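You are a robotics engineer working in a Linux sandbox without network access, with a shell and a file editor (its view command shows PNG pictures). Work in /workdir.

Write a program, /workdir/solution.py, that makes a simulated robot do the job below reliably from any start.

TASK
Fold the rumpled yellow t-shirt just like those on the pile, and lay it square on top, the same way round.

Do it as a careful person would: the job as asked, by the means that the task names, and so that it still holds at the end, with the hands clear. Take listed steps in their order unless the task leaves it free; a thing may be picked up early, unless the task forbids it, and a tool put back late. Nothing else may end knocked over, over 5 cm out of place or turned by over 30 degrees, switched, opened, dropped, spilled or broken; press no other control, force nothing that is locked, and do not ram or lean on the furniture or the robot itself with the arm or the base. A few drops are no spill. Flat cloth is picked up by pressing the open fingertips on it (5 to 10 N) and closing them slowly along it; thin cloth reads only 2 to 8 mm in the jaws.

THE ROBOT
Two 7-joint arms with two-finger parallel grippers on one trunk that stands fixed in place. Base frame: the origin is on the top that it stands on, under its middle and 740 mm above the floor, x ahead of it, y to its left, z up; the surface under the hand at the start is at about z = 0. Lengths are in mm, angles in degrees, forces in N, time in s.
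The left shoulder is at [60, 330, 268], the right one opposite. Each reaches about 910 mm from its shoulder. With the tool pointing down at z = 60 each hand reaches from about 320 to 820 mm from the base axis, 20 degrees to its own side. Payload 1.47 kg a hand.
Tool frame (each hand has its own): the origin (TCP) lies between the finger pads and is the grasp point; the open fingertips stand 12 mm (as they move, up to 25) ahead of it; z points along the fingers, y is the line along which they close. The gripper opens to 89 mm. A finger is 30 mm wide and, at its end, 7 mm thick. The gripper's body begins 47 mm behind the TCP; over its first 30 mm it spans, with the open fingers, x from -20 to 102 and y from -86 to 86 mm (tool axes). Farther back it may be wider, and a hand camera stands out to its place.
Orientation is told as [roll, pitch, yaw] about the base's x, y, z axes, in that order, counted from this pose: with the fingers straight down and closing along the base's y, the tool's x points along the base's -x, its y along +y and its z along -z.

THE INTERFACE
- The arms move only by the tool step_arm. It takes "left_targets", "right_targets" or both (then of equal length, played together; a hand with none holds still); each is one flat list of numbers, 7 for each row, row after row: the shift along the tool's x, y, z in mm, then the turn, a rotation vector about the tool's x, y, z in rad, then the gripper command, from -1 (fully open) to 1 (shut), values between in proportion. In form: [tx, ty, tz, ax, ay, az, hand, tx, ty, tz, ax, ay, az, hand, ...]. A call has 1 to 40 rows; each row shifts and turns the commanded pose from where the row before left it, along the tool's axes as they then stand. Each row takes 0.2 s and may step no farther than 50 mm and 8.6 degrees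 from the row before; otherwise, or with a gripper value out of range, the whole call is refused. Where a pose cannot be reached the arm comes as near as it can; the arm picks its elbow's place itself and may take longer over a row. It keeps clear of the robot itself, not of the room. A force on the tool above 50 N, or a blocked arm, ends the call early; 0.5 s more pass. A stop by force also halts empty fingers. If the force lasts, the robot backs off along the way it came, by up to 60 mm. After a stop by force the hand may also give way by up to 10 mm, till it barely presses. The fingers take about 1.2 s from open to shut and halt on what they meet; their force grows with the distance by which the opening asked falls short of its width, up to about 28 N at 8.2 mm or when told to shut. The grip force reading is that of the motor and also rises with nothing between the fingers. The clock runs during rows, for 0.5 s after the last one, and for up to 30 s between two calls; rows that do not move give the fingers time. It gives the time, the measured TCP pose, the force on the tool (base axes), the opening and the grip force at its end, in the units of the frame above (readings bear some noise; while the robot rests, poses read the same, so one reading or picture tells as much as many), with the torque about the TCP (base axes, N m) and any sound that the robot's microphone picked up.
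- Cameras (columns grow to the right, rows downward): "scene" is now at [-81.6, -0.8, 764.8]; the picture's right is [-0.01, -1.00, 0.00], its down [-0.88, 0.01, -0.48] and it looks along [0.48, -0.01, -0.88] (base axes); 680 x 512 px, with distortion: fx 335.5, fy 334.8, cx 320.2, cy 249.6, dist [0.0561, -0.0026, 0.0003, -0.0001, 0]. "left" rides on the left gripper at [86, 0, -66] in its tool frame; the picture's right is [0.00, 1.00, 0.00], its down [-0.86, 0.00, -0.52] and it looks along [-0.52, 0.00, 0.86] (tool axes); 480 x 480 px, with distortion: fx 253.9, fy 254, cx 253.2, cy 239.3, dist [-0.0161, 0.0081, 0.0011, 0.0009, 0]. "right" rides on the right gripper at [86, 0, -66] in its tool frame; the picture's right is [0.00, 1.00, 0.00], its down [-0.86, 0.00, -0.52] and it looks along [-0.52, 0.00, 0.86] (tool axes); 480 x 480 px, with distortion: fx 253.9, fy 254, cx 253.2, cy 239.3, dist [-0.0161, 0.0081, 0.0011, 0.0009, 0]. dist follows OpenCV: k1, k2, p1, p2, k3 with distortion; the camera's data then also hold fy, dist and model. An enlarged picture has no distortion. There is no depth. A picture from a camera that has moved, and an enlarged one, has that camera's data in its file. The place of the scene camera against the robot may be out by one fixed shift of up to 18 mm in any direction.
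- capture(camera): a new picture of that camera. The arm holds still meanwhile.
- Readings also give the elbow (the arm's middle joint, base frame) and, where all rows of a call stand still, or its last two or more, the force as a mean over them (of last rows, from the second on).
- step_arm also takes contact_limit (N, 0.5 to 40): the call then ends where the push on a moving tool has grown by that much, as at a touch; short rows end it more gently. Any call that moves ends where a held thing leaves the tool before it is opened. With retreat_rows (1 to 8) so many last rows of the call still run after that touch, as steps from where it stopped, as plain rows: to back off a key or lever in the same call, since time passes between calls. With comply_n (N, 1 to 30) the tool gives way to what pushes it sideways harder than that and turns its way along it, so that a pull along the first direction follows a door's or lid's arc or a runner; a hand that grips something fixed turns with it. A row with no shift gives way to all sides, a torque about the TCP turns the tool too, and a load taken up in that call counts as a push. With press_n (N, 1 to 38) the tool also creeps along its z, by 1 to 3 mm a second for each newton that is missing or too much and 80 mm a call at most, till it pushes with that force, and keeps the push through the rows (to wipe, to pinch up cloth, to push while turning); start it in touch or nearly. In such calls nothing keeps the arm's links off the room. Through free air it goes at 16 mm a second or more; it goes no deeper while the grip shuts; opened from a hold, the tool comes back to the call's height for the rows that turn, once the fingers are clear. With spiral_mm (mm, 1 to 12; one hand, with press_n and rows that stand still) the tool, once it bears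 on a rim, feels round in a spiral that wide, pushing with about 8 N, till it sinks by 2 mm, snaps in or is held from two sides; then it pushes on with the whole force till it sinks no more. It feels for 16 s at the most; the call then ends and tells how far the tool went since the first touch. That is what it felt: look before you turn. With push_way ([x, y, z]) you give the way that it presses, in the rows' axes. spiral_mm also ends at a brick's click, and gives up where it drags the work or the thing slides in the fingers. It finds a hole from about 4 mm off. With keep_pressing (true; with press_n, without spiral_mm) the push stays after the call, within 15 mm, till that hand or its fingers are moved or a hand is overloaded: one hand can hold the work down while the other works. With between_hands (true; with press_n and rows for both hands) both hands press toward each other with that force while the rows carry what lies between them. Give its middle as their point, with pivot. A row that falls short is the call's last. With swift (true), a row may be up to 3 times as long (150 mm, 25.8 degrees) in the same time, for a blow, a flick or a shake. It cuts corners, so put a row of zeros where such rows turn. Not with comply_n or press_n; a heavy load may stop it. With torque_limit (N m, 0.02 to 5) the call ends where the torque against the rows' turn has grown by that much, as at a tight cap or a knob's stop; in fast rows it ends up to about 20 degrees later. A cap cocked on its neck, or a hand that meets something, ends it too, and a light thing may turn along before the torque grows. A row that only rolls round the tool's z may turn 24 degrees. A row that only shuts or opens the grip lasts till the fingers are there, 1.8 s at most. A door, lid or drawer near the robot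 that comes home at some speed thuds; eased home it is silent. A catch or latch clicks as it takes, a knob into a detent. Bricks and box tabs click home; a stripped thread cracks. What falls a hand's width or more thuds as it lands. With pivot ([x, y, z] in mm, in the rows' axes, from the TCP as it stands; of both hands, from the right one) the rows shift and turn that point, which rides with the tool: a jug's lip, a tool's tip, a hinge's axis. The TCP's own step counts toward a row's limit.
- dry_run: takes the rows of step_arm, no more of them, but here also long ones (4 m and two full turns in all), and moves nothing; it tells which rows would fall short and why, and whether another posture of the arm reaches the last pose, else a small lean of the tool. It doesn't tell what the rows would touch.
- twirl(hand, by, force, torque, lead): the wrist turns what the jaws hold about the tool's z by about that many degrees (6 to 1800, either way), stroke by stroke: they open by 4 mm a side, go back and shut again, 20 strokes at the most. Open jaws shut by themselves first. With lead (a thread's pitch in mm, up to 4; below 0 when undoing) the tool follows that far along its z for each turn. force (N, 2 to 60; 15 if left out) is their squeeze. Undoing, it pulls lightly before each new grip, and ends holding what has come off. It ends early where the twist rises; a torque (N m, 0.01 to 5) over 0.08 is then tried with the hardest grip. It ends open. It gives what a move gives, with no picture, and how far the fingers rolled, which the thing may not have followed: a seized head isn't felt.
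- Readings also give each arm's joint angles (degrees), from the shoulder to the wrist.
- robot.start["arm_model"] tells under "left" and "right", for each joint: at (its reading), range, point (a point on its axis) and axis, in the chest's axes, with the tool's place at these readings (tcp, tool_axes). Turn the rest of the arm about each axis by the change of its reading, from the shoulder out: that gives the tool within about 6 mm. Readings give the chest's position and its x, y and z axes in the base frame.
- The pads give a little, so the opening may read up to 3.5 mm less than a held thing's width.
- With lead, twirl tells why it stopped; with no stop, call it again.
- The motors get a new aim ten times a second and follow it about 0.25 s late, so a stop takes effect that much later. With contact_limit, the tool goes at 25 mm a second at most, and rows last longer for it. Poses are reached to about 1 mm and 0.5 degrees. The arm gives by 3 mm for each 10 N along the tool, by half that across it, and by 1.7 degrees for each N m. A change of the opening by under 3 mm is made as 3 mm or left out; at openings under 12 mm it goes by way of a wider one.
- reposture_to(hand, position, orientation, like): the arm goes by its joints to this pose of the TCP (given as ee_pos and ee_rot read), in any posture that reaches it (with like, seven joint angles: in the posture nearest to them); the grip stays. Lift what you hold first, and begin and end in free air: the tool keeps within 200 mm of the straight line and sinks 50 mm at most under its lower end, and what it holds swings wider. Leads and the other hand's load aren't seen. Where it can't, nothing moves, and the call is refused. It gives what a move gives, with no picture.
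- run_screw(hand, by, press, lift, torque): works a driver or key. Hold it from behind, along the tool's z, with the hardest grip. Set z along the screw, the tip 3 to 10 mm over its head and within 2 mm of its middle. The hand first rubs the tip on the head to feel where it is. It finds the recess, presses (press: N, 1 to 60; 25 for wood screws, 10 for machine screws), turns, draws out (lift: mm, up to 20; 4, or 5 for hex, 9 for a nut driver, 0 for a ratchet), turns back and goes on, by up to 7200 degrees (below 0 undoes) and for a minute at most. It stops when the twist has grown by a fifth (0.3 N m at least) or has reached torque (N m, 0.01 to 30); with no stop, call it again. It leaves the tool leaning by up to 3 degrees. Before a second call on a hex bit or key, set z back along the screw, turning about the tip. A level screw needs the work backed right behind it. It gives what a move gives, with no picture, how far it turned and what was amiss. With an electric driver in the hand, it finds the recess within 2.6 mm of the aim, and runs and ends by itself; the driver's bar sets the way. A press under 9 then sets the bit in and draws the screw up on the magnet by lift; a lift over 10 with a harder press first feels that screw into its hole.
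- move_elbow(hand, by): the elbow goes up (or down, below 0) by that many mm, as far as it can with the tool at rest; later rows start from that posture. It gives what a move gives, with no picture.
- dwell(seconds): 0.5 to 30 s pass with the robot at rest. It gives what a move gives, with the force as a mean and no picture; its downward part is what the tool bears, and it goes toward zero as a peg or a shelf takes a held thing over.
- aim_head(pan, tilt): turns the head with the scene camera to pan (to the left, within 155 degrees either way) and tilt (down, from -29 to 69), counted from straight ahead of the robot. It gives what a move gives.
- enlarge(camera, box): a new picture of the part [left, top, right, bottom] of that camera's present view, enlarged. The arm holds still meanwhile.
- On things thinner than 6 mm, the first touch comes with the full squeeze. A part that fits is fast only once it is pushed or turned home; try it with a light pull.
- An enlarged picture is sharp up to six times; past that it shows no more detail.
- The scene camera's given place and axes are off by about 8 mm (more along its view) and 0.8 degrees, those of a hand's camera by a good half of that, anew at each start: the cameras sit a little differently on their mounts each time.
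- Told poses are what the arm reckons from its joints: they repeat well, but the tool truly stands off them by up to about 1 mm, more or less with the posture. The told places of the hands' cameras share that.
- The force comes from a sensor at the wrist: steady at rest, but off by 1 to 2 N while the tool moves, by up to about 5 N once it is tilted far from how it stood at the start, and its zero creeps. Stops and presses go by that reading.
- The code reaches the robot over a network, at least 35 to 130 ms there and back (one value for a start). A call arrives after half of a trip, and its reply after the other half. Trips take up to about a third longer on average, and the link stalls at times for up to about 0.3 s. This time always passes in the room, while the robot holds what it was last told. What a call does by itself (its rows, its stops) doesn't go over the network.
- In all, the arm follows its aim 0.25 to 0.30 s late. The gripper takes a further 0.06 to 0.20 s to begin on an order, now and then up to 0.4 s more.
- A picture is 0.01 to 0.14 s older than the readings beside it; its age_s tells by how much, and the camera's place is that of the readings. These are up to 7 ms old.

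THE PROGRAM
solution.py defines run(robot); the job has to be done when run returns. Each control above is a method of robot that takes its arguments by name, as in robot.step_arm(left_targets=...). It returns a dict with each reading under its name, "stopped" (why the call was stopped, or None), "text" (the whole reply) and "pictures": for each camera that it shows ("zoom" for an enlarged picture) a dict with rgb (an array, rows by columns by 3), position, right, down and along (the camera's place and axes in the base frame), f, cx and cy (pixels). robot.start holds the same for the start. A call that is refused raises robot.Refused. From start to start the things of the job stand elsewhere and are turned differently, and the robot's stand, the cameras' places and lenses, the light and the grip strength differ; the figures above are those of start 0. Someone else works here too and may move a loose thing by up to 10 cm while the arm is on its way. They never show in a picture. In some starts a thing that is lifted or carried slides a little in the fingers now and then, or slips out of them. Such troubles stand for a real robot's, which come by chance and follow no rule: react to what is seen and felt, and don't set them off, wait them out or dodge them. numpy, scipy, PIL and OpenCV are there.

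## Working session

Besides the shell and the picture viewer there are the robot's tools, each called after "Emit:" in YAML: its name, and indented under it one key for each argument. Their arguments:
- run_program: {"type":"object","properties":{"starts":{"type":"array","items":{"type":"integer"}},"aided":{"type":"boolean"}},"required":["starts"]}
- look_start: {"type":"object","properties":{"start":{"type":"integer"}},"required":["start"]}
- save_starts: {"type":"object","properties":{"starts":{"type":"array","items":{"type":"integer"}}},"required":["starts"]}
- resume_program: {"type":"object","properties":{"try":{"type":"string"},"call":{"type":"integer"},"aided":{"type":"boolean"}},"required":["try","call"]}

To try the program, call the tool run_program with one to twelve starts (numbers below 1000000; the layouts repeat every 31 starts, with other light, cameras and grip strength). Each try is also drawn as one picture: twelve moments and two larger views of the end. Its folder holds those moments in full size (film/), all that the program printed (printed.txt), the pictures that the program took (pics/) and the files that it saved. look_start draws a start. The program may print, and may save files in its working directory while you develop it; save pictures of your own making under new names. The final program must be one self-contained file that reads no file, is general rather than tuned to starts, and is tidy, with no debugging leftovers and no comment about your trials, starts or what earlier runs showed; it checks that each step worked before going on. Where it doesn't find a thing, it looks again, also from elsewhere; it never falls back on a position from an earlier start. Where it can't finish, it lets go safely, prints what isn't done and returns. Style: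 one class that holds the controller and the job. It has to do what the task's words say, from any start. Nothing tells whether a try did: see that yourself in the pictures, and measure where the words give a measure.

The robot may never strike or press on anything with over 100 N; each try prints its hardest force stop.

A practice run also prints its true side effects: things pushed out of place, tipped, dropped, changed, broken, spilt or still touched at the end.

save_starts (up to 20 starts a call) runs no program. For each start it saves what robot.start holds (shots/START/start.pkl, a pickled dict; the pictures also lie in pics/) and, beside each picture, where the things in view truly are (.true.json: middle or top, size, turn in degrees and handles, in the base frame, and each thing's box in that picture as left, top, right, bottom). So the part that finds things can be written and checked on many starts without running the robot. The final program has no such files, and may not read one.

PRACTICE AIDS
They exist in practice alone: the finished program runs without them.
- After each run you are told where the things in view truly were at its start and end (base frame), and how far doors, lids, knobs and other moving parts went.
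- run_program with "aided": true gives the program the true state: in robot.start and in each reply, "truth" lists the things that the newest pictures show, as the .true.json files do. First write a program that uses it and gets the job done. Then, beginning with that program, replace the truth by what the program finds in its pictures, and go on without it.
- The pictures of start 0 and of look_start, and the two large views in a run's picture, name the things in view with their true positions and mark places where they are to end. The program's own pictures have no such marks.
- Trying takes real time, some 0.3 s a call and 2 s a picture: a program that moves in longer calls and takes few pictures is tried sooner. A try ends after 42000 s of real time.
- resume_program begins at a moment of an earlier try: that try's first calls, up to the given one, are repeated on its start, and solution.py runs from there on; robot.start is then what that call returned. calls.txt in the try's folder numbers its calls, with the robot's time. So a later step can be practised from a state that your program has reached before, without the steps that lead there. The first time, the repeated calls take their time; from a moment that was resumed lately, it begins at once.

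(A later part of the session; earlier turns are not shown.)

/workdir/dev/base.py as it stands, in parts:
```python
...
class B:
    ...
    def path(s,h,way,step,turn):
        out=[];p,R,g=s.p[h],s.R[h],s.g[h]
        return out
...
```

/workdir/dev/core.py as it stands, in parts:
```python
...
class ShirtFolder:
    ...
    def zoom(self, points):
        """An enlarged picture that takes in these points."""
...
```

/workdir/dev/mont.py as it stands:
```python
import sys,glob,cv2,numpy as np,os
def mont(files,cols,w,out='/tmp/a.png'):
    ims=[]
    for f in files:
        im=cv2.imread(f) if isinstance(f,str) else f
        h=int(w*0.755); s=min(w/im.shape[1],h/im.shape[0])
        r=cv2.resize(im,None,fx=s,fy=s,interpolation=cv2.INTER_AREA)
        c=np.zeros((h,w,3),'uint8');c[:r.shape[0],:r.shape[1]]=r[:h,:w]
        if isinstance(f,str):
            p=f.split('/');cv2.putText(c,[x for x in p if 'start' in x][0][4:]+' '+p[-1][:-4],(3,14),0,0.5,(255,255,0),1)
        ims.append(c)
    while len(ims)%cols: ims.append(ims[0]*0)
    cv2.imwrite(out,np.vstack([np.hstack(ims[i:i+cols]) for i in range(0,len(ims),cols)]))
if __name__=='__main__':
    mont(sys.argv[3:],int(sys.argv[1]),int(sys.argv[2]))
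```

Emit:
run_program:
  starts: [3,5,9,12,13,20,24,28,30,8,11,17]
  aided: true

```text
start 3: the program ran to its end; ended at 63 s after 33 calls; force stops 0; side effects: kt tee is still touched; picture: runs/006_start3/film.png
truly, at the start (base frame, mm): daisy t-shirt middle [295.0, -15.0, 26.0], its own corners (two of the hem, then the upper outer ends) [[313.0, -21.0, 1.0], [277.0, 35.0, 1.0], [253.0, 71.0, 5.0], [364.0, -86.0, 1.0]], the middle of its top edge [290.0, 100.0, 1.0], 24% lying open; folded daisy t-shirt middle [302.0, -350.0, 52.0], turned -87.0 degrees; folded daisy t-shirt middle [309.0, -342.0, 31.0], turned -86.0 degrees; folded daisy t-shirt middle [304.0, -350.0, 10.0], turned -88.0 degrees
truly, at the end (base frame, mm): daisy t-shirt middle [234.0, 54.0, 9.0], its own corners (two of the hem, then the upper outer ends) [[331.0, 68.0, 1.0], [135.0, 217.0, 1.0], [376.0, 224.0, 13.0], [172.0, -135.0, 5.0]], the middle of its top edge [362.0, -34.0, 2.0], 55% lying open; folded daisy t-shirt middle [309.0, -342.0, 31.0], turned -86.0 degrees; folded daisy t-shirt middle [304.0, -350.0, 10.0], turned -88.0 degrees; folded daisy t-shirt middle [302.0, -350.0, 52.0], turned -87.0 degrees

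start 5: the program ran to its end; ended at 61 s after 33 calls; force stops 0; side effects: kt tee is still touched; picture: runs/006_start5/film.png
truly, at the start (base frame, mm): daisy t-shirt middle [324.0, -53.0, 26.0], its own corners (two of the hem, then the upper outer ends) [[342.0, -56.0, 1.0], [299.0, -5.0, 1.0], [272.0, 27.0, 5.0], [401.0, -114.0, 1.0]], the middle of its top edge [304.0, 61.0, 1.0], 24% lying open; folded daisy t-shirt middle [318.0, -359.0, 52.0], turned -115.0 degrees; folded daisy t-shirt middle [323.0, -354.0, 31.0], turned -114.0 degrees; folded daisy t-shirt middle [315.0, -356.0, 10.0], turned -116.0 degrees
truly, at the end (base frame, mm): daisy t-shirt middle [218.0, 65.0, 8.0], its own corners (two of the hem, then the upper outer ends) [[163.0, -157.0, 9.0], [397.0, -27.0, 2.0], [291.0, 222.0, 21.0], [313.0, 44.0, 15.0]], the middle of its top edge [153.0, 226.0, 13.0], 49% lying open; folded daisy t-shirt middle [315.0, -356.0, 10.0], turned -116.0 degrees; folded daisy t-shirt middle [323.0, -354.0, 31.0], turned -114.0 degrees; folded daisy t-shirt middle [318.0, -359.0, 52.0], turned -115.0 degrees

start 9: the program ran to its end; ended at 64 s after 33 calls; force stops 0; side effects: kt tee is still touched; picture: runs/006_start9/film.png
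truly, at the start (base frame, mm): daisy t-shirt middle [379.0, -25.0, 26.0], its own corners (two of the hem, then the upper outer ends) [[396.0, -32.0, 1.0], [364.0, 26.0, 1.0], [343.0, 63.0, 5.0], [443.0, -101.0, 1.0]], the middle of its top edge [382.0, 90.0, 1.0], 24% lying open; folded daisy t-shirt middle [390.0, -361.0, 52.0], turned -65.0 degrees; folded daisy t-shirt middle [393.0, -359.0, 31.0], turned -64.0 degrees; folded daisy t-shirt middle [391.0, -366.0, 10.0], turned -66.0 degrees
truly, at the end (base frame, mm): daisy t-shirt middle [217.0, 58.0, 7.0], its own corners (two of the hem, then the upper outer ends) [[148.0, -190.0, 23.0], [388.0, -52.0, 2.0], [300.0, 232.0, 19.0], [325.0, 50.0, 16.0]], the middle of its top edge [140.0, 219.0, 23.0], 53% lying open; folded daisy t-shirt middle [393.0, -359.0, 31.0], turned -64.0 degrees; folded daisy t-shirt middle [391.0, -366.0, 10.0], turned -66.0 degrees; folded daisy t-shirt middle [390.0, -361.0, 52.0], turned -65.0 degrees

start 12: the program ran to its end; ended at 113 s after 54 calls; force stops 0; side effects: none; picture: runs/006_start12/film.png
truly, at the start (base frame, mm): daisy t-shirt middle [395.0, -13.0, 26.0], its own corners (two of the hem, then the upper outer ends) [[409.0, -26.0, 1.0], [401.0, 40.0, 1.0], [395.0, 82.0, 5.0], [426.0, -106.0, 1.0]], the middle of its top edge [441.0, 93.0, 1.0], 24% lying open; folded daisy t-shirt middle [261.0, -313.0, 52.0], turned -88.0 degrees; folded daisy t-shirt middle [268.0, -306.0, 31.0], turned -87.0 degrees; folded daisy t-shirt middle [262.0, -315.0, 10.0], turned -90.0 degrees
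truly, at the end (base frame, mm): daisy t-shirt middle [491.0, 52.0, 11.0], its own corners (two of the hem, then the upper outer ends) [[306.0, -52.0, 2.0], [309.0, 184.0, 6.0], [623.0, 236.0, 2.0], [602.0, -89.0, 32.0]], the middle of its top edge [544.0, 17.0, 8.0], 61% lying open; folded daisy t-shirt middle [261.0, -313.0, 52.0], turned -88.0 degrees; folded daisy t-shirt middle [268.0, -306.0, 31.0], turned -87.0 degrees; folded daisy t-shirt middle [262.0, -315.0, 10.0], turned -90.0 degrees

start 13: the program ran to its end; ended at 123 s after 54 calls; force stops 0; side effects: none; picture: runs/006_start13/film.png
truly, at the start (base frame, mm): daisy t-shirt middle [336.0, 34.0, 26.0], its own corners (two of the hem, then the upper outer ends) [[353.0, 28.0, 1.0], [318.0, 85.0, 1.0], [295.0, 120.0, 5.0], [403.0, -38.0, 1.0]], the middle of its top edge [332.0, 149.0, 1.0], 24% lying open; folded daisy t-shirt middle [280.0, -408.0, 52.0], turned -112.0 degrees; folded daisy t-shirt middle [285.0, -405.0, 31.0], turned -111.0 degrees; folded daisy t-shirt middle [277.0, -407.0, 10.0], turned -114.0 degrees
truly, at the end (base frame, mm): daisy t-shirt middle [488.0, 5.0, 5.0], its own corners (two of the hem, then the upper outer ends) [[256.0, -145.0, 3.0], [283.0, 171.0, 4.0], [618.0, 237.0, 12.0], [608.0, -170.0, 30.0]], the middle of its top edge [655.0, -14.0, 2.0], 87% lying open; folded daisy t-shirt middle [280.0, -408.0, 52.0], turned -112.0 degrees; folded daisy t-shirt middle [285.0, -405.0, 31.0], turned -111.0 degrees; folded daisy t-shirt middle [277.0, -407.0, 10.0], turned -114.0 degrees

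start 20: the program ran to its end; ended at 63 s after 33 calls; force stops 0; side effects: kt tee is still touched; picture: runs/006_start20/film.png
truly, at the start (base frame, mm): daisy t-shirt middle [359.0, -89.0, 26.0], its own corners (two of the hem, then the upper outer ends) [[374.0, -101.0, 1.0], [357.0, -36.0, 1.0], [345.0, 5.0, 5.0], [403.0, -178.0, 1.0]], the middle of its top edge [389.0, 21.0, 1.0], 23% lying open; folded daisy t-shirt middle [373.0, -374.0, 52.0], turned -116.0 degrees; folded daisy t-shirt middle [378.0, -369.0, 31.0], turned -115.0 degrees; folded daisy t-shirt middle [370.0, -371.0, 10.0], turned -117.0 degrees
truly, at the end (base frame, mm): daisy t-shirt middle [214.0, 60.0, 8.0], its own corners (two of the hem, then the upper outer ends) [[154.0, -181.0, 11.0], [363.0, -69.0, 2.0], [298.0, 268.0, 4.0], [329.0, 65.0, 11.0]], the middle of its top edge [146.0, 229.0, 22.0], 49% lying open; folded daisy t-shirt middle [370.0, -371.0, 10.0], turned -117.0 degrees; folded daisy t-shirt middle [378.0, -369.0, 31.0], turned -115.0 degrees; folded daisy t-shirt middle [373.0, -374.0, 52.0], turned -116.0 degrees

start 24: the program ran to its end; ended at 129 s after 54 calls; force stops 0; side effects: none; picture: runs/006_start24/film.png
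truly, at the start (base frame, mm): daisy t-shirt middle [314.0, 23.0, 26.0], its own corners (two of the hem, then the upper outer ends) [[333.0, 19.0, 1.0], [291.0, 71.0, 1.0], [265.0, 104.0, 5.0], [390.0, -41.0, 1.0]], the middle of its top edge [298.0, 137.0, 1.0], 24% lying open; folded daisy t-shirt middle [321.0, -415.0, 52.0], turned -106.0 degrees; folded daisy t-shirt middle [326.0, -416.0, 31.0], turned -105.0 degrees; folded daisy t-shirt middle [319.0, -419.0, 10.0], turned -107.0 degrees
truly, at the end (base frame, mm): daisy t-shirt middle [509.0, -60.0, 11.0], its own corners (two of the hem, then the upper outer ends) [[322.0, -227.0, 2.0], [306.0, 37.0, 9.0], [607.0, 168.0, 4.0], [617.0, -161.0, 29.0]], the middle of its top edge [580.0, -60.0, 2.0], 60% lying open; folded daisy t-shirt middle [321.0, -415.0, 52.0], turned -106.0 degrees; folded daisy t-shirt middle [326.0, -416.0, 31.0], turned -105.0 degrees; folded daisy t-shirt middle [319.0, -419.0, 10.0], turned -107.0 degrees

start 28: the program ran to its end; ended at 127 s after 54 calls; force stops 0; side effects: none; picture: runs/006_start28/film.png
truly, at the start (base frame, mm): daisy t-shirt middle [370.0, -27.0, 26.0], its own corners (two of the hem, then the upper outer ends) [[384.0, -40.0, 1.0], [376.0, 26.0, 1.0], [370.0, 68.0, 5.0], [402.0, -120.0, 1.0]], the middle of its top edge [415.0, 79.0, 1.0], 24% lying open; folded daisy t-shirt middle [403.0, -310.0, 52.0], turned -78.0 degrees; folded daisy t-shirt middle [409.0, -299.0, 31.0], turned -77.0 degrees; folded daisy t-shirt middle [405.0, -306.0, 10.0], turned -80.0 degrees
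truly, at the end (base frame, mm): daisy t-shirt middle [502.0, 26.0, 12.0], its own corners (two of the hem, then the upper outer ends) [[312.0, -95.0, 2.0], [306.0, 120.0, 11.0], [621.0, 231.0, 6.0], [601.0, -56.0, 29.0]], the middle of its top edge [537.0, 15.0, 5.0], 49% lying open; folded daisy t-shirt middle [403.0, -310.0, 52.0], turned -78.0 degrees; folded daisy t-shirt middle [409.0, -299.0, 31.0], turned -77.0 degrees; folded daisy t-shirt middle [405.0, -306.0, 10.0], turned -80.0 degrees

start 30: the program ran to its end; ended at 119 s after 54 calls; force stops 0; side effects: none; picture: runs/006_start30/film.png
truly, at the start (base frame, mm): daisy t-shirt middle [351.0, 123.0, 26.0], its own corners (two of the hem, then the upper outer ends) [[370.0, 122.0, 1.0], [320.0, 166.0, 1.0], [288.0, 194.0, 5.0], [436.0, 73.0, 1.0]], the middle of its top edge [316.0, 232.0, 1.0], 24% lying open; folded daisy t-shirt middle [367.0, -325.0, 52.0], turned -63.0 degrees; folded daisy t-shirt middle [369.0, -323.0, 31.0], turned -61.0 degrees; folded daisy t-shirt middle [368.0, -331.0, 10.0], turned -64.0 degrees
truly, at the end (base frame, mm): daisy t-shirt middle [375.0, 209.0, 12.0], its own corners (two of the hem, then the upper outer ends) [[593.0, 242.0, 2.0], [468.0, 195.0, 39.0], [171.0, 255.0, 5.0], [516.0, 167.0, 1.0]], the middle of its top edge [295.0, 263.0, 2.0], 40% lying open; folded daisy t-shirt middle [367.0, -325.0, 52.0], turned -63.0 degrees; folded daisy t-shirt middle [369.0, -323.0, 31.0], turned -61.0 degrees; folded daisy t-shirt middle [368.0, -331.0, 10.0], turned -64.0 degrees

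start 8: the program ran to its end; ended at 111 s after 53 calls; force stops 0; side effects: none; picture: runs/006_start8/film.png
truly, at the start (base frame, mm): daisy t-shirt middle [329.0, 126.0, 26.0], its own corners (two of the hem, then the upper outer ends) [[310.0, 126.0, 1.0], [361.0, 83.0, 1.0], [393.0, 56.0, 5.0], [243.0, 174.0, 1.0]], the middle of its top edge [367.0, 17.0, 1.0], 24% lying open; folded daisy t-shirt middle [305.0, 484.0, 52.0], turned 111.0 degrees; folded daisy t-shirt middle [302.0, 481.0, 31.0], turned 112.0 degrees; folded daisy t-shirt middle [304.0, 486.0, 10.0], turned 110.0 degrees
truly, at the end (base frame, mm): daisy t-shirt middle [504.0, -20.0, 6.0], its own corners (two of the hem, then the upper outer ends) [[333.0, 137.0, 11.0], [281.0, -150.0, 10.0], [604.0, -266.0, 11.0], [597.0, 213.0, 2.0]], the middle of its top edge [522.0, -23.0, 2.0], 71% lying open; folded daisy t-shirt middle [305.0, 484.0, 52.0], turned 111.0 degrees; folded daisy t-shirt middle [302.0, 481.0, 31.0], turned 112.0 degrees; folded daisy t-shirt middle [304.0, 486.0, 10.0], turned 110.0 degrees

start 11: the program ran to its end; ended at 102 s after 53 calls; force stops 0; side effects: none; picture: runs/006_start11/film.png
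truly, at the start (base frame, mm): daisy t-shirt middle [328.0, -6.0, 26.0], its own corners (two of the hem, then the upper outer ends) [[314.0, 7.0, 1.0], [323.0, -59.0, 1.0], [329.0, -101.0, 5.0], [296.0, 87.0, 1.0]], the middle of its top edge [283.0, -112.0, 1.0], 24% lying open; folded daisy t-shirt middle [331.0, 433.0, 52.0], turned 117.0 degrees; folded daisy t-shirt middle [329.0, 431.0, 31.0], turned 118.0 degrees; folded daisy t-shirt middle [330.0, 439.0, 10.0], turned 115.0 degrees
truly, at the end (base frame, mm): daisy t-shirt middle [510.0, 14.0, 6.0], its own corners (two of the hem, then the upper outer ends) [[289.0, 146.0, 2.0], [333.0, -145.0, 2.0], [616.0, -219.0, 3.0], [608.0, 259.0, 2.0]], the middle of its top edge [527.0, 14.0, 2.0], 71% lying open; folded daisy t-shirt middle [331.0, 433.0, 52.0], turned 117.0 degrees; folded daisy t-shirt middle [329.0, 431.0, 31.0], turned 118.0 degrees; folded daisy t-shirt middle [330.0, 439.0, 10.0], turned 115.0 degrees

start 17: the program ran to its end; ended at 115 s after 53 calls; force stops 0; side effects: none; picture: runs/006_start17/film.png
truly, at the start (base frame, mm): daisy t-shirt middle [315.0, -62.0, 26.0], its own corners (two of the hem, then the upper outer ends) [[299.0, -51.0, 1.0], [318.0, -115.0, 1.0], [331.0, -155.0, 5.0], [269.0, 26.0, 1.0]], the middle of its top edge [287.0, -173.0, 1.0], 24% lying open; folded daisy t-shirt middle [391.0, 372.0, 52.0], turned 61.0 degrees; folded daisy t-shirt middle [386.0, 366.0, 31.0], turned 62.0 degrees; folded daisy t-shirt middle [394.0, 369.0, 10.0], turned 60.0 degrees
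truly, at the end (base frame, mm): daisy t-shirt middle [509.0, -94.0, 7.0], its own corners (two of the hem, then the upper outer ends) [[326.0, 82.0, 12.0], [312.0, -216.0, 2.0], [602.0, -323.0, 9.0], [615.0, 121.0, 9.0]], the middle of its top edge [520.0, -95.0, 2.0], 68% lying open; folded daisy t-shirt middle [391.0, 372.0, 52.0], turned 61.0 degrees; folded daisy t-shirt middle [386.0, 366.0, 31.0], turned 62.0 degrees; folded daisy t-shirt middle [394.0, 369.0, 10.0], turned 60.0 degrees
```

```bash
cd /workdir; ls runs/006_start13 runs/006_start13/pics; cut -c1-200 runs/006_start13/log.txt
```

```text
runs/006_start13:
calls.txt
drag.pkl
film
film.png
heap.pkl
lay0.pkl
lay1.pkl
lay2.pkl
log.txt
pics
pile.pkl
printed.txt
solution.py

runs/006_start13/pics:
000_left.json
000_left.png
000_right.json
000_right.png
000_scene.json
000_scene.png
005_scene.json
005_scene.png
007_zoom.json
007_zoom.png
009_zoom.json
009_zoom.png
012_zoom.json
012_zoom.png
014_scene.json
014_scene.png
015_zoom.json
015_zoom.png
016_zoom.json
016_zoom.png
023_zoom.json
023_zoom.png
026_zoom.json
026_zoom.png
034_zoom.json
034_zoom.png
038_zoom.json
038_zoom.png
048_zoom.json
048_zoom.png
054_zoom.json
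054_zoom.png
062_zoom.json
062_zoom.png
069_zoom.json
069_zoom.png
t=11.0 {'swift': True} rows=6 
     l [420, 230, 150, -18, 33, -81, 0] at [420.0, 230.9, 150.0] miss 0.9 F [0.0, -0.3, 0.3] w 0.0 22.9 q [38, 25, -63, 153, 95, 108, -115]
     r [420, -230, 150, 18, 33, 81, 0] at [420.6, -231.0, 149.9] miss 1.2 F [-4.6, -0.1, 1.6] w 0.0 23.0 q [39, 26, -64, 153, 95, 110, -115]
zoom ([[353.0, 28.0, 1.0], [318.0, 85.0, 1.0], [295.0, 120.0, 5.0], [403.0, -38.0, 1.0]], [332.0, 149.0, 1.0], 0.24)
fingertip left 0.98186034 2 -4
fingertip right 0.98020285 0 3
t=13.6 {'swift': True} rows=2 
     l [285, 110, 140, -11, 30, -86, 0] at [292.2, 118.7, 139.9] miss 11.3 F [-0.3, -0.3, -0.1] w 0.0 22.7 q [-16, 5, 7, 175, 100, 90, -121]
     r [285, -110, 140, 11, 30, 86, 0] at [310.2, -132.5, 141.6] miss 33.8 F [-4.8, 0.0, 0.9] w 0.0 22.8 q [53, 11, -62, 174, 102, 100, -119]
zoom ([[353.0, 28.0, 1.0], [318.0, 85.0, 1.0], [295.0, 120.0, 5.0], [403.0, -38.0, 1.0]], [332.0, 149.0, 1.0], 0.24)
fingertip left 0.9238802 2 -4
fingertip right 0.9630767 0 3
t=15.0 {'swift': True} rows=2 
     l [430, 90, 130, -21, 27, -91, 0] at [431.0, 90.5, 130.0] miss 1.1 F [-0.3, -0.5, -0.5] w 0.0 22.6 q [-14, 25, 13, 148, 104, 88, -121]
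     r [430, -90, 130, 21, 27, 91, 0] at [430.1, -89.3, 130.0] miss 0.7 F [-5.1, -0.1, 0.9] w 0.0 22.8 q [48, 34, -45, 150, 119, 113, -112]
zoom ([[353.0, 28.0, 1.0], [318.0, 85.0, 1.0], [295.0, 120.0, 5.0], [403.0, -38.0, 1.0]], [332.0, 149.0, 1.0], 0.24)
fingertip left 0.96841884 3 -4
fingertip right 0.9672818 1 3
calibration [-0.2 -0.5  0.2 -0.5  0.3  0.  -0.2  0.1  0.6  0.4 -0.7  0.4  0.2 -0.3
 -0.3 -0.1  0.  -0.1] [ 1.626e+00 -2.723e+00 -3.710e+00 -1.000e-03  0.000e+00 -1.000e-03]
t=18.4 {'swift': True} rows=6 
     l [370, 340, 330, 0, 0, 0, 50] at [370.4, 340.4, 330.4] miss 0.7 F [0.1, 0.4, 0.3] w 49.6 0.1 q [-35, -37, 23, 130, 14, 85, -17]
     r [370, -340, 330, 0, 0, 0, 50] at [372.0, -338.6, 329.6] miss 2.5 F [0.1, 0.2, -0.1] w 49.6 0.0 q [4, -32, -4, 130, -2, 83, 1]
edge 0.0 226 457.5
edge 90.0 227 550.5
edge 180.0 361 343.5
edge 270.0 271 646.5
pile [ 272.  -397.7  339.7  213.1  179.1] 0.77 daisy [ 235.17880795 -381.11258278]
zoom ([[353.0, 28.0, 1.0], [318.0, 85.0, 1.0], [295.0, 120.0, 5.0], [403.0, -38.0, 1.0]], [332.0, 149.0, 1.0], 0.24)
pile [ 272.  -398.6  338.9  211.1  175.8] 0.79 daisy [ 234.61538462 -381.72781065]
[{'name': 'folded daisy t-shirt', 'centre': [280.0, -408.0, 52.0], 'size': [189.0, 229.0, 21.0], 'yaw': -112.0, 'tilt': 0, 'foot_top_z': [42.0, 62.0]}]
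zoom ([[353.0, 28.0, 1.0], [318.0, 85.0, 1.0], [295.0, 120.0, 5.0], [403.0, -38.0, 1.0]], [332.0, 149.0, 1.0], 0.24)
tips [(array([292., 168.]), 126, 84), (array([224.,  64.]), 166, 120), (array([438., -62.]), -54, 124), (array([358., -72.]), -95, 137), (array([394., 136.]), 47, 145)] var 2
grasp left [292. 168.] 126 [304. 152.  30. -54.   0.   0.  50.] 90
t=21.4 {'swift': True} rows=5 
     l [304, 152, 110, -54, 0, 0, 50] at [303.6, 152.3, 110.1] miss 0.5 F [-0.4, -0.3, -0.5] w 49.6 0.0 q [-8, -30, 46, 158, 29, 48, -40]
t=22.7  rows=3 
     l [304, 152, 30, -54, 0, 0, 50] at [303.8, 152.1, 30.7] miss 0.4 F [0.1, 0.3, 0.5] w 49.6 0.2 q [-18, -9, 58, 162, 20, 24, -32]
t=27.8 {'press_n': 7} rows=9 
     l [304, 152, 31, -54, 0, 0, 0] at [305.5, 150.7, 26.9] miss 4.3 F [-1.0, 0.1, 8.0] w 4.0 27.2 q [-19, -8, 59, 162, 17, 23, -31]
t=31.4  rows=15 
     l [400, -89, 570, -90, 0, 0, 0] at [399.5, -86.1, 569.0] miss 2.7 F [0.0, 0.3, -0.4] w 4.0 27.3 q [9, 16, 61, 52, -20, 97, -30]
t=32.5  rows=2 
     l [400, -86, 569, -90, 0, 0, 0] at [398.8, -86.1, 569.2] miss 0.7 F [0.1, 0.4, -0.8] w 4.0 28.7 q [9, 16, 61, 52, -20, 97, -30]
zoom ([[412.0, -193.0, 185.0], [421.0, -155.0, 201.0], [407.0, -89.0, 371.0], [475.0, -128.0, 330.0]], [407.0, -109.0, 549.0], 0.11)
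drop 501.0 (4, 31)
t=36.6  rows=16 
     l [400, 241, 281, -90, 0, 0, 0] at [400.9, 241.3, 280.9] miss 0.9 F [0.2, 0.0, -0.4] w 4.0 27.8 q [-21, -29, 29, 132, 15, 74, -89]
zoom ([[436.0, 15.0, 10.0], [423.0, 61.0, 2.0], [377.0, 236.0, 72.0], [463.0, 222.0, 26.0]], [403.0, 225.0, 253.0], 0.18)
far [416.  18.] (array([442.,  18.]), np.float64(-50.457056648656874), np.float32(98.009224)) (0, 7)
grasp right [442.  18.] -50 [429.  33.  30. 130.   0.   0.  50.] 90
t=40.2 {'swift': True} rows=9 
     r [429, 33, 110, 130, 0, 0, 50] at [429.8, 31.9, 110.3] miss 1.6 F [0.2, -0.2, -0.3] w 49.6 0.0 q [34, 18, 11, 116, -5, 47, -82]
t=41.5  rows=3 
     r [429, 33, 30, 130, 0, 0, 50] at [429.6, 32.1, 30.9] miss 1.4 F [0.0, 0.0, 0.0] w 49.6 0.1 q [35, 26, 10, 118, -8, 36, -80]
t=47.0 {'press_n': 7} rows=9 
     r [429, 33, 31, 130, 0, 0, 0] at [430.5, 33.2, 25.6] miss 5.3 F [-0.8, -1.5, 7.0] w 3.2 28.0 q [34, 28, 10, 117, -8, 36, -80]
t=50.1  rows=12 
     l [400, 127, 490, -90, 0, 0, 0] at [399.6, 127.4, 490.6] miss 1.0 F [0.5, 2.4, 0.7] w 3.6 27.6 q [-20, -12, 42, 82, 8, 107, -66]
     r [400, -84, 490, 90, 0, 0, 0] at [398.4, -84.9, 485.8] miss 4.6 F [-0.2, -2.3, -1.7] w 3.2 28.2 q [26, -4, 10, 78, 0, 106, -55]
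t=55.2 {'contact_limit': 3} rows=22 
     l [400, 237, 490, -90, 0, 0, 0] at [399.2, 236.5, 490.5] miss 1.0 F [-0.1, -0.5, -0.3] w 4.0 28.1 q [-24, -20, 28, 89, 10, 107, -84]
     r [400, -194, 490, 90, 0, 0, 0] at [400.5, -192.5, 491.1] miss 1.8 F [0.2, 0.0, -0.2] w 3.2 28.5 q [20, -13, 1, 86, 0, 107, -68]
width 430.4711457986788 {'left': (4, 32), 'right': (0, 19)}
zoom ([[400.0, -211.0, 481.0], [400.0, -77.0, 220.0], [394.0, 212.0, 276.0], [444.0, 49.0, 290.0]], [402.0, 220.0, 463.0], 0.18)
drop 282.0 daisy 0
t=57.1  rows=5 
     l [512, 235, 307, -90, 0, 0, 0] at [512.5, 233.7, 307.8] miss 1.4 F [-0.4, -0.1, -0.1] w 4.0 27.5 q [-22, -4, 33, 108, 2, 75, -80]
     r [512, -192, 307, 90, 0, 0, 0] at [512.6, -190.3, 308.4] miss 2.1 F [0.3, -0.2, -0.1] w 3.2 27.1 q [18, -1, -1, 105, 0, 76, -73]
t=61.4  rows=16 
     l [160, 235, 36, -55, 0, 0, 0] at [161.8, 234.8, 35.6] miss 2.0 F [0.3, -0.2, 0.3] w 3.6 27.6 q [11, -29, 41, 175, 24, 54, -29]
     r [160, -192, 36, 55, 0, 0, 0] at [160.8, -191.0, 34.8] miss 2.0 F [0.6, 0.6, -0.8] w 3.2 27.6 q [36, -28, 24, 177, 18, 43, -12]
zoom ([[148.0, -208.0, 29.0], [422.0, -73.0, 10.0], [349.0, 270.0, 1.0], [365.0, 64.0, 16.0]], [167.0, 230.0, 5.0], 0.61)
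tips [(array([360., 198.]), 33, 82, (2, 73)), (array([170., 192.]), 130, 98, (4, 38)), (array([426., -74.]), -25, 103, (1, 4)), (array([ 276., -144.]), -80, 106, (0, 143)), (array([ 170., -142.]), -13
t=63.4  rows=1 
     l [162, 235, 36, -55, 0, 0, 50] at [161.9, 234.9, 35.6] miss 0.1 F [0.2, -0.1, 0.0] w 49.6 0.2 q [11, -29, 41, 175, 24, 54, -29]
grasp left [426. -74.] -25 [408. -65.  30. -25.   0.   0.  50.] 90
t=66.3 {'swift': True} rows=6 
     l [408, -65, 110, -25, 0, 0, 50] at [408.5, -64.3, 109.8] miss 1.3 F [0.0, 0.3, 0.0] w 49.6 0.1 q [4, 27, 49, 112, -26, 52, 41]
t=68.4  rows=3 
     l [408, -65, 30, -25, 0, 0, 50] at [409.1, -64.5, 29.9] miss 1.6 F [0.0, -0.3, -0.2] w 49.6 0.1 q [10, 36, 41, 113, -34, 44, 46]
t=77.3 {'press_n': 7} rows=9 
     l [408, -65, 31, -25, 0, 0, 0] at [409.7, -66.9, 26.7] miss 4.6 F [-1.3, -1.3, 6.9] w 2.9 8.6 q [10, 36, 41, 113, -34, 43, 46]
t=82.5  rows=18 
     l [400, 148, 490, 90, 0, 0, 0] at [398.1, 146.4, 486.4] miss 4.4 F [0.2, 0.2, 0.0] w 2.9 7.8 q [-22, -14, 40, 84, 9, 107, 110]
     r [400, -105, 490, 90, 0, 0, 0] at [400.0, -103.1, 488.7] miss 2.4 F [-0.2, 0.0, -0.6] w 3.2 28.0 q [35, -5, -1, 79, 0, 106, -56]
t=84.8 {'contact_limit': 3} rows=23 STOP stopped in row 8 (left hand): the force on the tool changed by as much as was asked; the c
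     l [400, 258, 490, 90, 0, 0, 0] at [398.7, 176.9, 487.4] miss 81.2 F [0.0, -2.6, -0.3] w 2.9 8.2 q [-22, -16, 36, 86, 10, 107, 105]
     r [400, -215, 490, 90, 0, 0, 0] at [399.5, -134.3, 489.5] miss 80.8 F [-0.1, 2.3, -0.5] w 3.2 27.9 q [33, -8, -3, 82, 0, 106, -60]
width 311.2010282759362 {'left': (1, 22), 'right': (0, 21)}
zoom ([[399.0, -153.0, 480.0], [398.0, 191.0, 471.0], [422.0, 173.0, 127.0], [409.0, -139.0, 173.0]], [381.0, -15.0, 81.0], 0.13)
drop 447.0 daisy 3681
t=87.0  rows=5 
     l [620, 175, 472, 90, 0, 0, 0] at [620.1, 175.1, 472.7] miss 0.7 F [-0.1, -2.2, -0.7] w 2.9 8.5 q [-10, 24, 42, 52, -18, 97, 114]
     r [620, -132, 472, 90, 0, 0, 0] at [620.8, -133.4, 472.4] miss 1.5 F [-0.5, 1.5, -0.1] w 3.2 27.7 q [24, 22, -7, 52, 3, 93, -72]
t=92.9  rows=23 
     l [160, 175, 36, 93, 0, 0, 0] at [161.8, 174.5, 37.3] miss 2.0 F [0.3, -3.4, 0.9] w 2.9 8.7 q [33, -31, 34, 177, 27, 41, 132]
     r [160, -132, 36, 55, 0, 0, 0] at [161.6, -133.1, 38.5] miss 2.7 F [0.1, 3.1, -0.2] w 3.2 28.0 q [50, -26, 20, 178, 18, 28, -3]
t=94.6  rows=1 
     l [162, 174, 37, 93, 0, 0, 50] at [160.7, 175.1, 37.6] miss 1.3 F [0.2, 0.0, 0.4] w 50.0 0.1 q [33, -31, 34, 177, 27, 42, 132]
     r [162, -133, 38, 55, 0, 0, 50] at [160.8, -133.8, 37.9] miss 1.2 F [-0.2, -0.3, -0.1] w 50.4 0.1 q [50, -26, 20, 178, 18, 28, -3]
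t=97.0 {'swift': True} rows=7 
     l [370, 340, 330, 0, 0, 0, 50] at [370.6, 339.0, 330.5] miss 1.3 F [0.3, 0.0, 0.4] w 50.0 0.2 q [40, -39, -29, 129, -18, 87, 18]
     r [370, -340, 330, 0, 0, 0, 50] at [370.4, -340.4, 328.3] miss 1.8 F [0.0, -0.2, -0.3] w 50.4 0.1 q [10, -33, -8, 130, -5, 83, 4]
zoom ([[158.0, -147.0, 2.0], [155.0, 134.0, 29.0], [450.0, 234.0, 6.0], [425.0, -151.0, 20.0]], [519.0, -14.0, 2.0], 0.78)
tips [(array([ 158., -144.]), -100, 98, (0, 3)), (array([446., 240.]), 73, 110, (2, 7)), (array([ 434., -194.]), -64, 112, (3, 44)), (array([142., 128.]), 146, 118, (1, 14)), (array([542.,  36.]), 2, 
grasp left [446. 240.] 73 [440. 221.  30.  73.   0.   0.  50.] 90
grasp right [ 434. -194.] -64 [ 425. -176.   30.  -64.    0.    0.   50.] 90
t=99.5 {'swift': True} rows=6 
     l [440, 221, 110, 73, 0, 0, 50] at [439.5, 222.0, 108.8] miss 1.7 F [0.3, -0.1, 0.5] w 50.0 0.1 q [33, -3, -17, 142, -2, 42, 90]
     r [425, -176, 110, -64, 0, 0, 50] at [424.0, -176.8, 107.5] miss 2.8 F [0.1, 0.1, 0.2] w 50.4 0.0 q [6, -3, 17, 142, 1, 41, 86]
t=100.8  rows=3 
     l [440, 221, 30, 73, 0, 0, 50] at [439.6, 221.7, 29.7] miss 1.2 F [-0.1, -0.2, 0.4] w 50.0 0.1 q [32, 10, -16, 144, 5, 27, 85]
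     r [425, -176, 30, -64, 0, 0, 50] at [425.2, -176.2, 31.1] miss 0.6 F [0.1, -0.1, 0.0] w 50.4 0.0 q [7, 10, 16, 144, -6, 27, 91]
t=106.1 {'press_n': 7} rows=9 
     l [440, 221, 31, 73, 0, 0, 0] at [440.2, 221.4, 26.9] miss 3.8 F [-1.3, -0.4, 7.1] w 4.0 18.9 q [32, 10, -15, 144, 5, 26, 85]
     r [425, -176, 31, -64, 0, 0, 0] at [426.5, -175.1, 28.0] miss 3.2 F [-1.2, 0.0, 6.8] w 5.5 16.7 q [7, 10, 15, 144, -6, 26, 90]
t=109.1  rows=11 
     l [400, 207, 490, 90, 0, 0, 0] at [399.5, 208.3, 486.6] miss 3.6 F [0.0, -0.2, 0.2] w 4.0 18.6 q [31, -15, -8, 88, -2, 106, 112]
     r [400, -164, 490, -90, 0, 0, 0] at [397.0, -165.1, 486.4] miss 4.7 F [-0.1, 0.0, -0.3] w 4.8 27.9 q [3, -13, 19, 86, 4, 106, 112]
t=111.6 {'contact_limit': 3} rows=19 STOP stopped in row 9 (left hand): the force on the tool changed by as much as was asked; the c
     l [400, 301, 490, 90, 0, 0, 0] at [399.3, 244.2, 487.8] miss 57.3 F [0.2, -2.5, 0.0] w 4.0 18.1 q [29, -17, -11, 90, -3, 107, 108]
     r [400, -259, 490, -90, 0, 0, 0] at [398.5, -200.7, 488.4] miss 57.9 F [0.1, 2.3, -0.4] w 4.8 27.7 q [1, -15, 15, 88, 4, 106, 107]
width 444.9007192621743 {'left': (2, 12), 'right': (3, 26)}
zoom ([[372.0, -138.0, 127.0], [393.0, 166.0, 152.0], [400.0, 252.0, 479.0], [404.0, -176.0, 494.0]], [424.0, -19.0, 423.0], 0.14)
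drop 411.0 daisy 0
t=113.9  rows=7 
     l [150, 242, 436, 90, 0, 0, 0] at [150.8, 241.8, 436.1] miss 0.8 F [0.4, -4.0, -0.2] w 4.0 18.3 q [30, -41, 8, 114, 1, 130, 125]
     r [150, -199, 436, -90, 0, 0, 0] at [150.5, -198.9, 435.5] miss 0.7 F [0.4, 4.5, -1.3] w 4.8 27.7 q [6, -48, 22, 114, 9, 125, 114]
t=119.0  rows=22 
     l [600, 242, 36, 55, 0, 0, 0] at [601.9, 240.1, 37.0] miss 2.7 F [0.4, -2.7, 0.2] w 4.0 18.8 q [27, 32, -19, 109, 15, 41, 54]
     r [600, -199, 36, -55, 0, 0, 0] at [600.7, -200.2, 35.8] miss 1.6 F [0.0, 2.1, 0.1] w 4.8 27.8 q [3, 32, 12, 108, -10, 41, 75]
t=120.7  rows=1 
     l [602, 240, 37, 55, 0, 0, 50] at [600.8, 240.8, 36.7] miss 1.3 F [0.3, 0.3, 0.3] w 50.0 0.2 q [27, 32, -19, 110, 15, 41, 54]
     r [600, -199, 36, -55, 0, 0, 50] at [600.5, -200.9, 34.9] miss 2.5 F [-0.1, -0.2, -0.3] w 49.6 0.1 q [3, 32, 12, 108, -9, 42, 75]
t=122.3 {'swift': True} rows=5 
     l [370, 340, 330, 0, 0, 0, 50] at [368.4, 340.6, 328.9] miss 2.0 F [0.3, -0.1, 0.3] w 50.0 0.0 q [29, -37, -22, 131, -14, 84, 13]
     r [370, -340, 330, 0, 0, 0, 50] at [368.7, -339.2, 329.8] miss 1.5 F [-0.6, -0.2, -0.4] w 49.6 0.0 q [-5, -34, 2, 131, 2, 82, -3]
zoom ([[256.0, -145.0, 3.0], [283.0, 171.0, 4.0], [618.0, 237.0, 12.0], [608.0, -170.0, 30.0]], [655.0, -14.0, 2.0], 0.87)
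tips [(array([624., 246.]), 53, 81, (2, 11)), (array([ 258., -142.]), -139, 97, (0, 4)), (array([290., 170.]), 122, 107, (1, 7)), (array([ 618., -208.]), -70, 107, (3, 39)), (array([676.,  38.]), 2, 1
```

```bash
cd /workdir; cat > dev/pics.py <<'E'
import sys,glob
sys.path.insert(0,'/workdir/dev')
from mont import mont
# usage: pics.py RUN starts(comma) slice cols width
run,st,sl,cols,w=sys.argv[1:6]
F=[]
for s in st.split(','):
    f=sorted(glob.glob(f'/workdir/runs/{run}_start{s}/pics/*zoom.png'))
    F+=eval('f['+sl+']') if ':' in sl else [f[i] for i in eval('['+sl+']') if -len(f)<=i<len(f)]
mont(F,int(cols),int(w))
E
python3 dev/pics.py 006 13 4: 3 600
```

```text
(no output)
```

View /tmp/a.png

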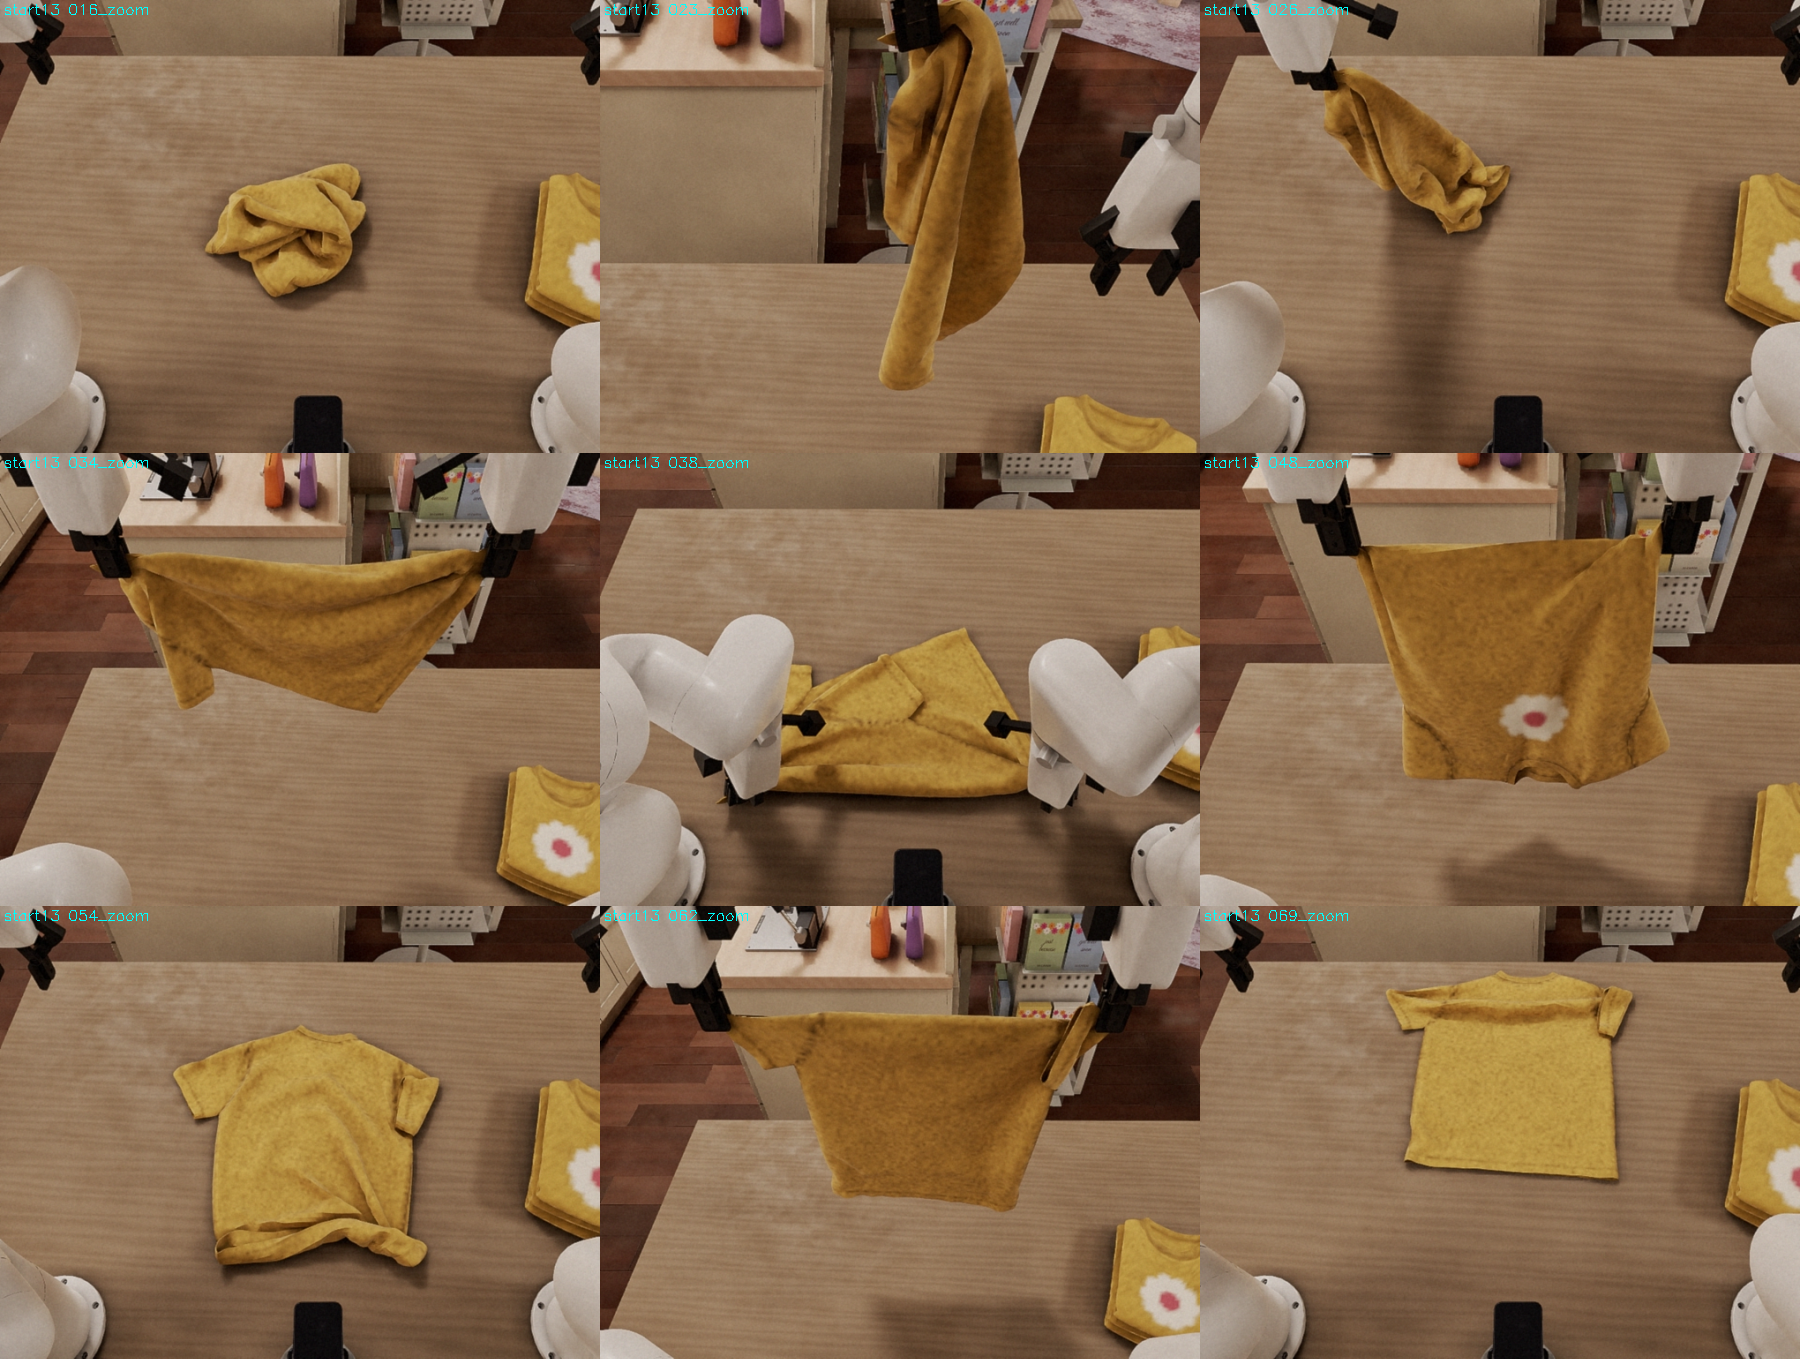

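```bash
cd /workdir; python3 dev/pics.py 006 8,11,17,12,24,28 5: 8 250; cp /tmp/a.png /tmp/b.png; python3 dev/pics.py 006 3,5,9,20,30 4,5,6,7,8 5 330; for s in 3 5 9 20 30; do tail -4 runs/006_start$s/log.txt | cut -c1-250; done
```

```text
grasp left [400. 250.] 47 [386. 235.  30.  47.   0.   0.  50.] 90
t=63.4 {'swift': True} rows=8 
     l [386, 235, 110, 47, 0, 0, 50] at [164.1, 298.5, 36.8] miss 242.5 F [3.9, -1.3, -6.7] w 49.5 0.1 q [17, -23, 0, 176, 0, 56, -38]
LOST a hand did not get to its place
grasp left [402. -12.] -11 [382.  -8.  30. -11.   0.   0.  50.] 90
t=61.4 {'swift': True} rows=6 
     l [382, -8, 110, -11, 0, 0, 50] at [159.6, 282.0, 39.0] miss 372.6 F [0.7, -0.1, 0.1] w 50.2 0.1 q [16, -22, 12, 174, 5, 57, -33]
LOST a hand did not get to its place
grasp left [394. -22.] -15 [375. -17.  30. -15.   0.   0.  50.] 90
t=64.3 {'swift': True} rows=6 
     l [375, -17, 110, -15, 0, 0, 50] at [160.5, 286.8, 39.1] miss 378.2 F [1.2, -0.7, -1.8] w 49.2 0.0 q [15, -22, 9, 175, 4, 57, -35]
LOST a hand did not get to its place
grasp left [368. -50.] -22 [349. -43.  30. -22.   0.   0.  50.] 90
t=62.5 {'swift': True} rows=6 STOP stopped in row 1 (left hand): the arm was blocked (arm near the robot's body); the command
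     l [349, -43, 110, -22, 0, 0, 50] at [160.0, 284.4, 37.1] miss 384.9 F [0.2, -0.5, 0.0] w 49.5 0.1 q [15, -21, 12, 174, 5, 57, -35]
LOST stopped in row 1 (left hand): the arm was blocked (arm near the robot's body); the commanded pose is now the measured one
     l [370, 340, 330, 0, 0, 0, 50] at [369.8, 341.0, 330.5] miss 1.1 F [0.0, 0.0, -0.5] w 50.4 0.1 q [0, -33, -1, 130, -1, 83, -1]
     r [370, -340, 330, 0, 0, 0, 50] at [370.1, -340.2, 331.0] miss 1.0 F [-0.2, -0.2, 0.0] w 50.0 0.1 q [2, -33, -3, 130, -2, 83, 0]
zoom ([[593.0, 242.0, 2.0], [468.0, 195.0, 39.0], [171.0, 255.0, 5.0], [516.0, 167.0, 1.0]], [295.0, 263.0, 2.0], 0.4)
tips [(array([150., 278.]), 147, 79, (2, 31)), (array([598., 248.]), 33, 99, (0, 8)), (array([508., 304.]), 54, 113, (0, 105))]
```

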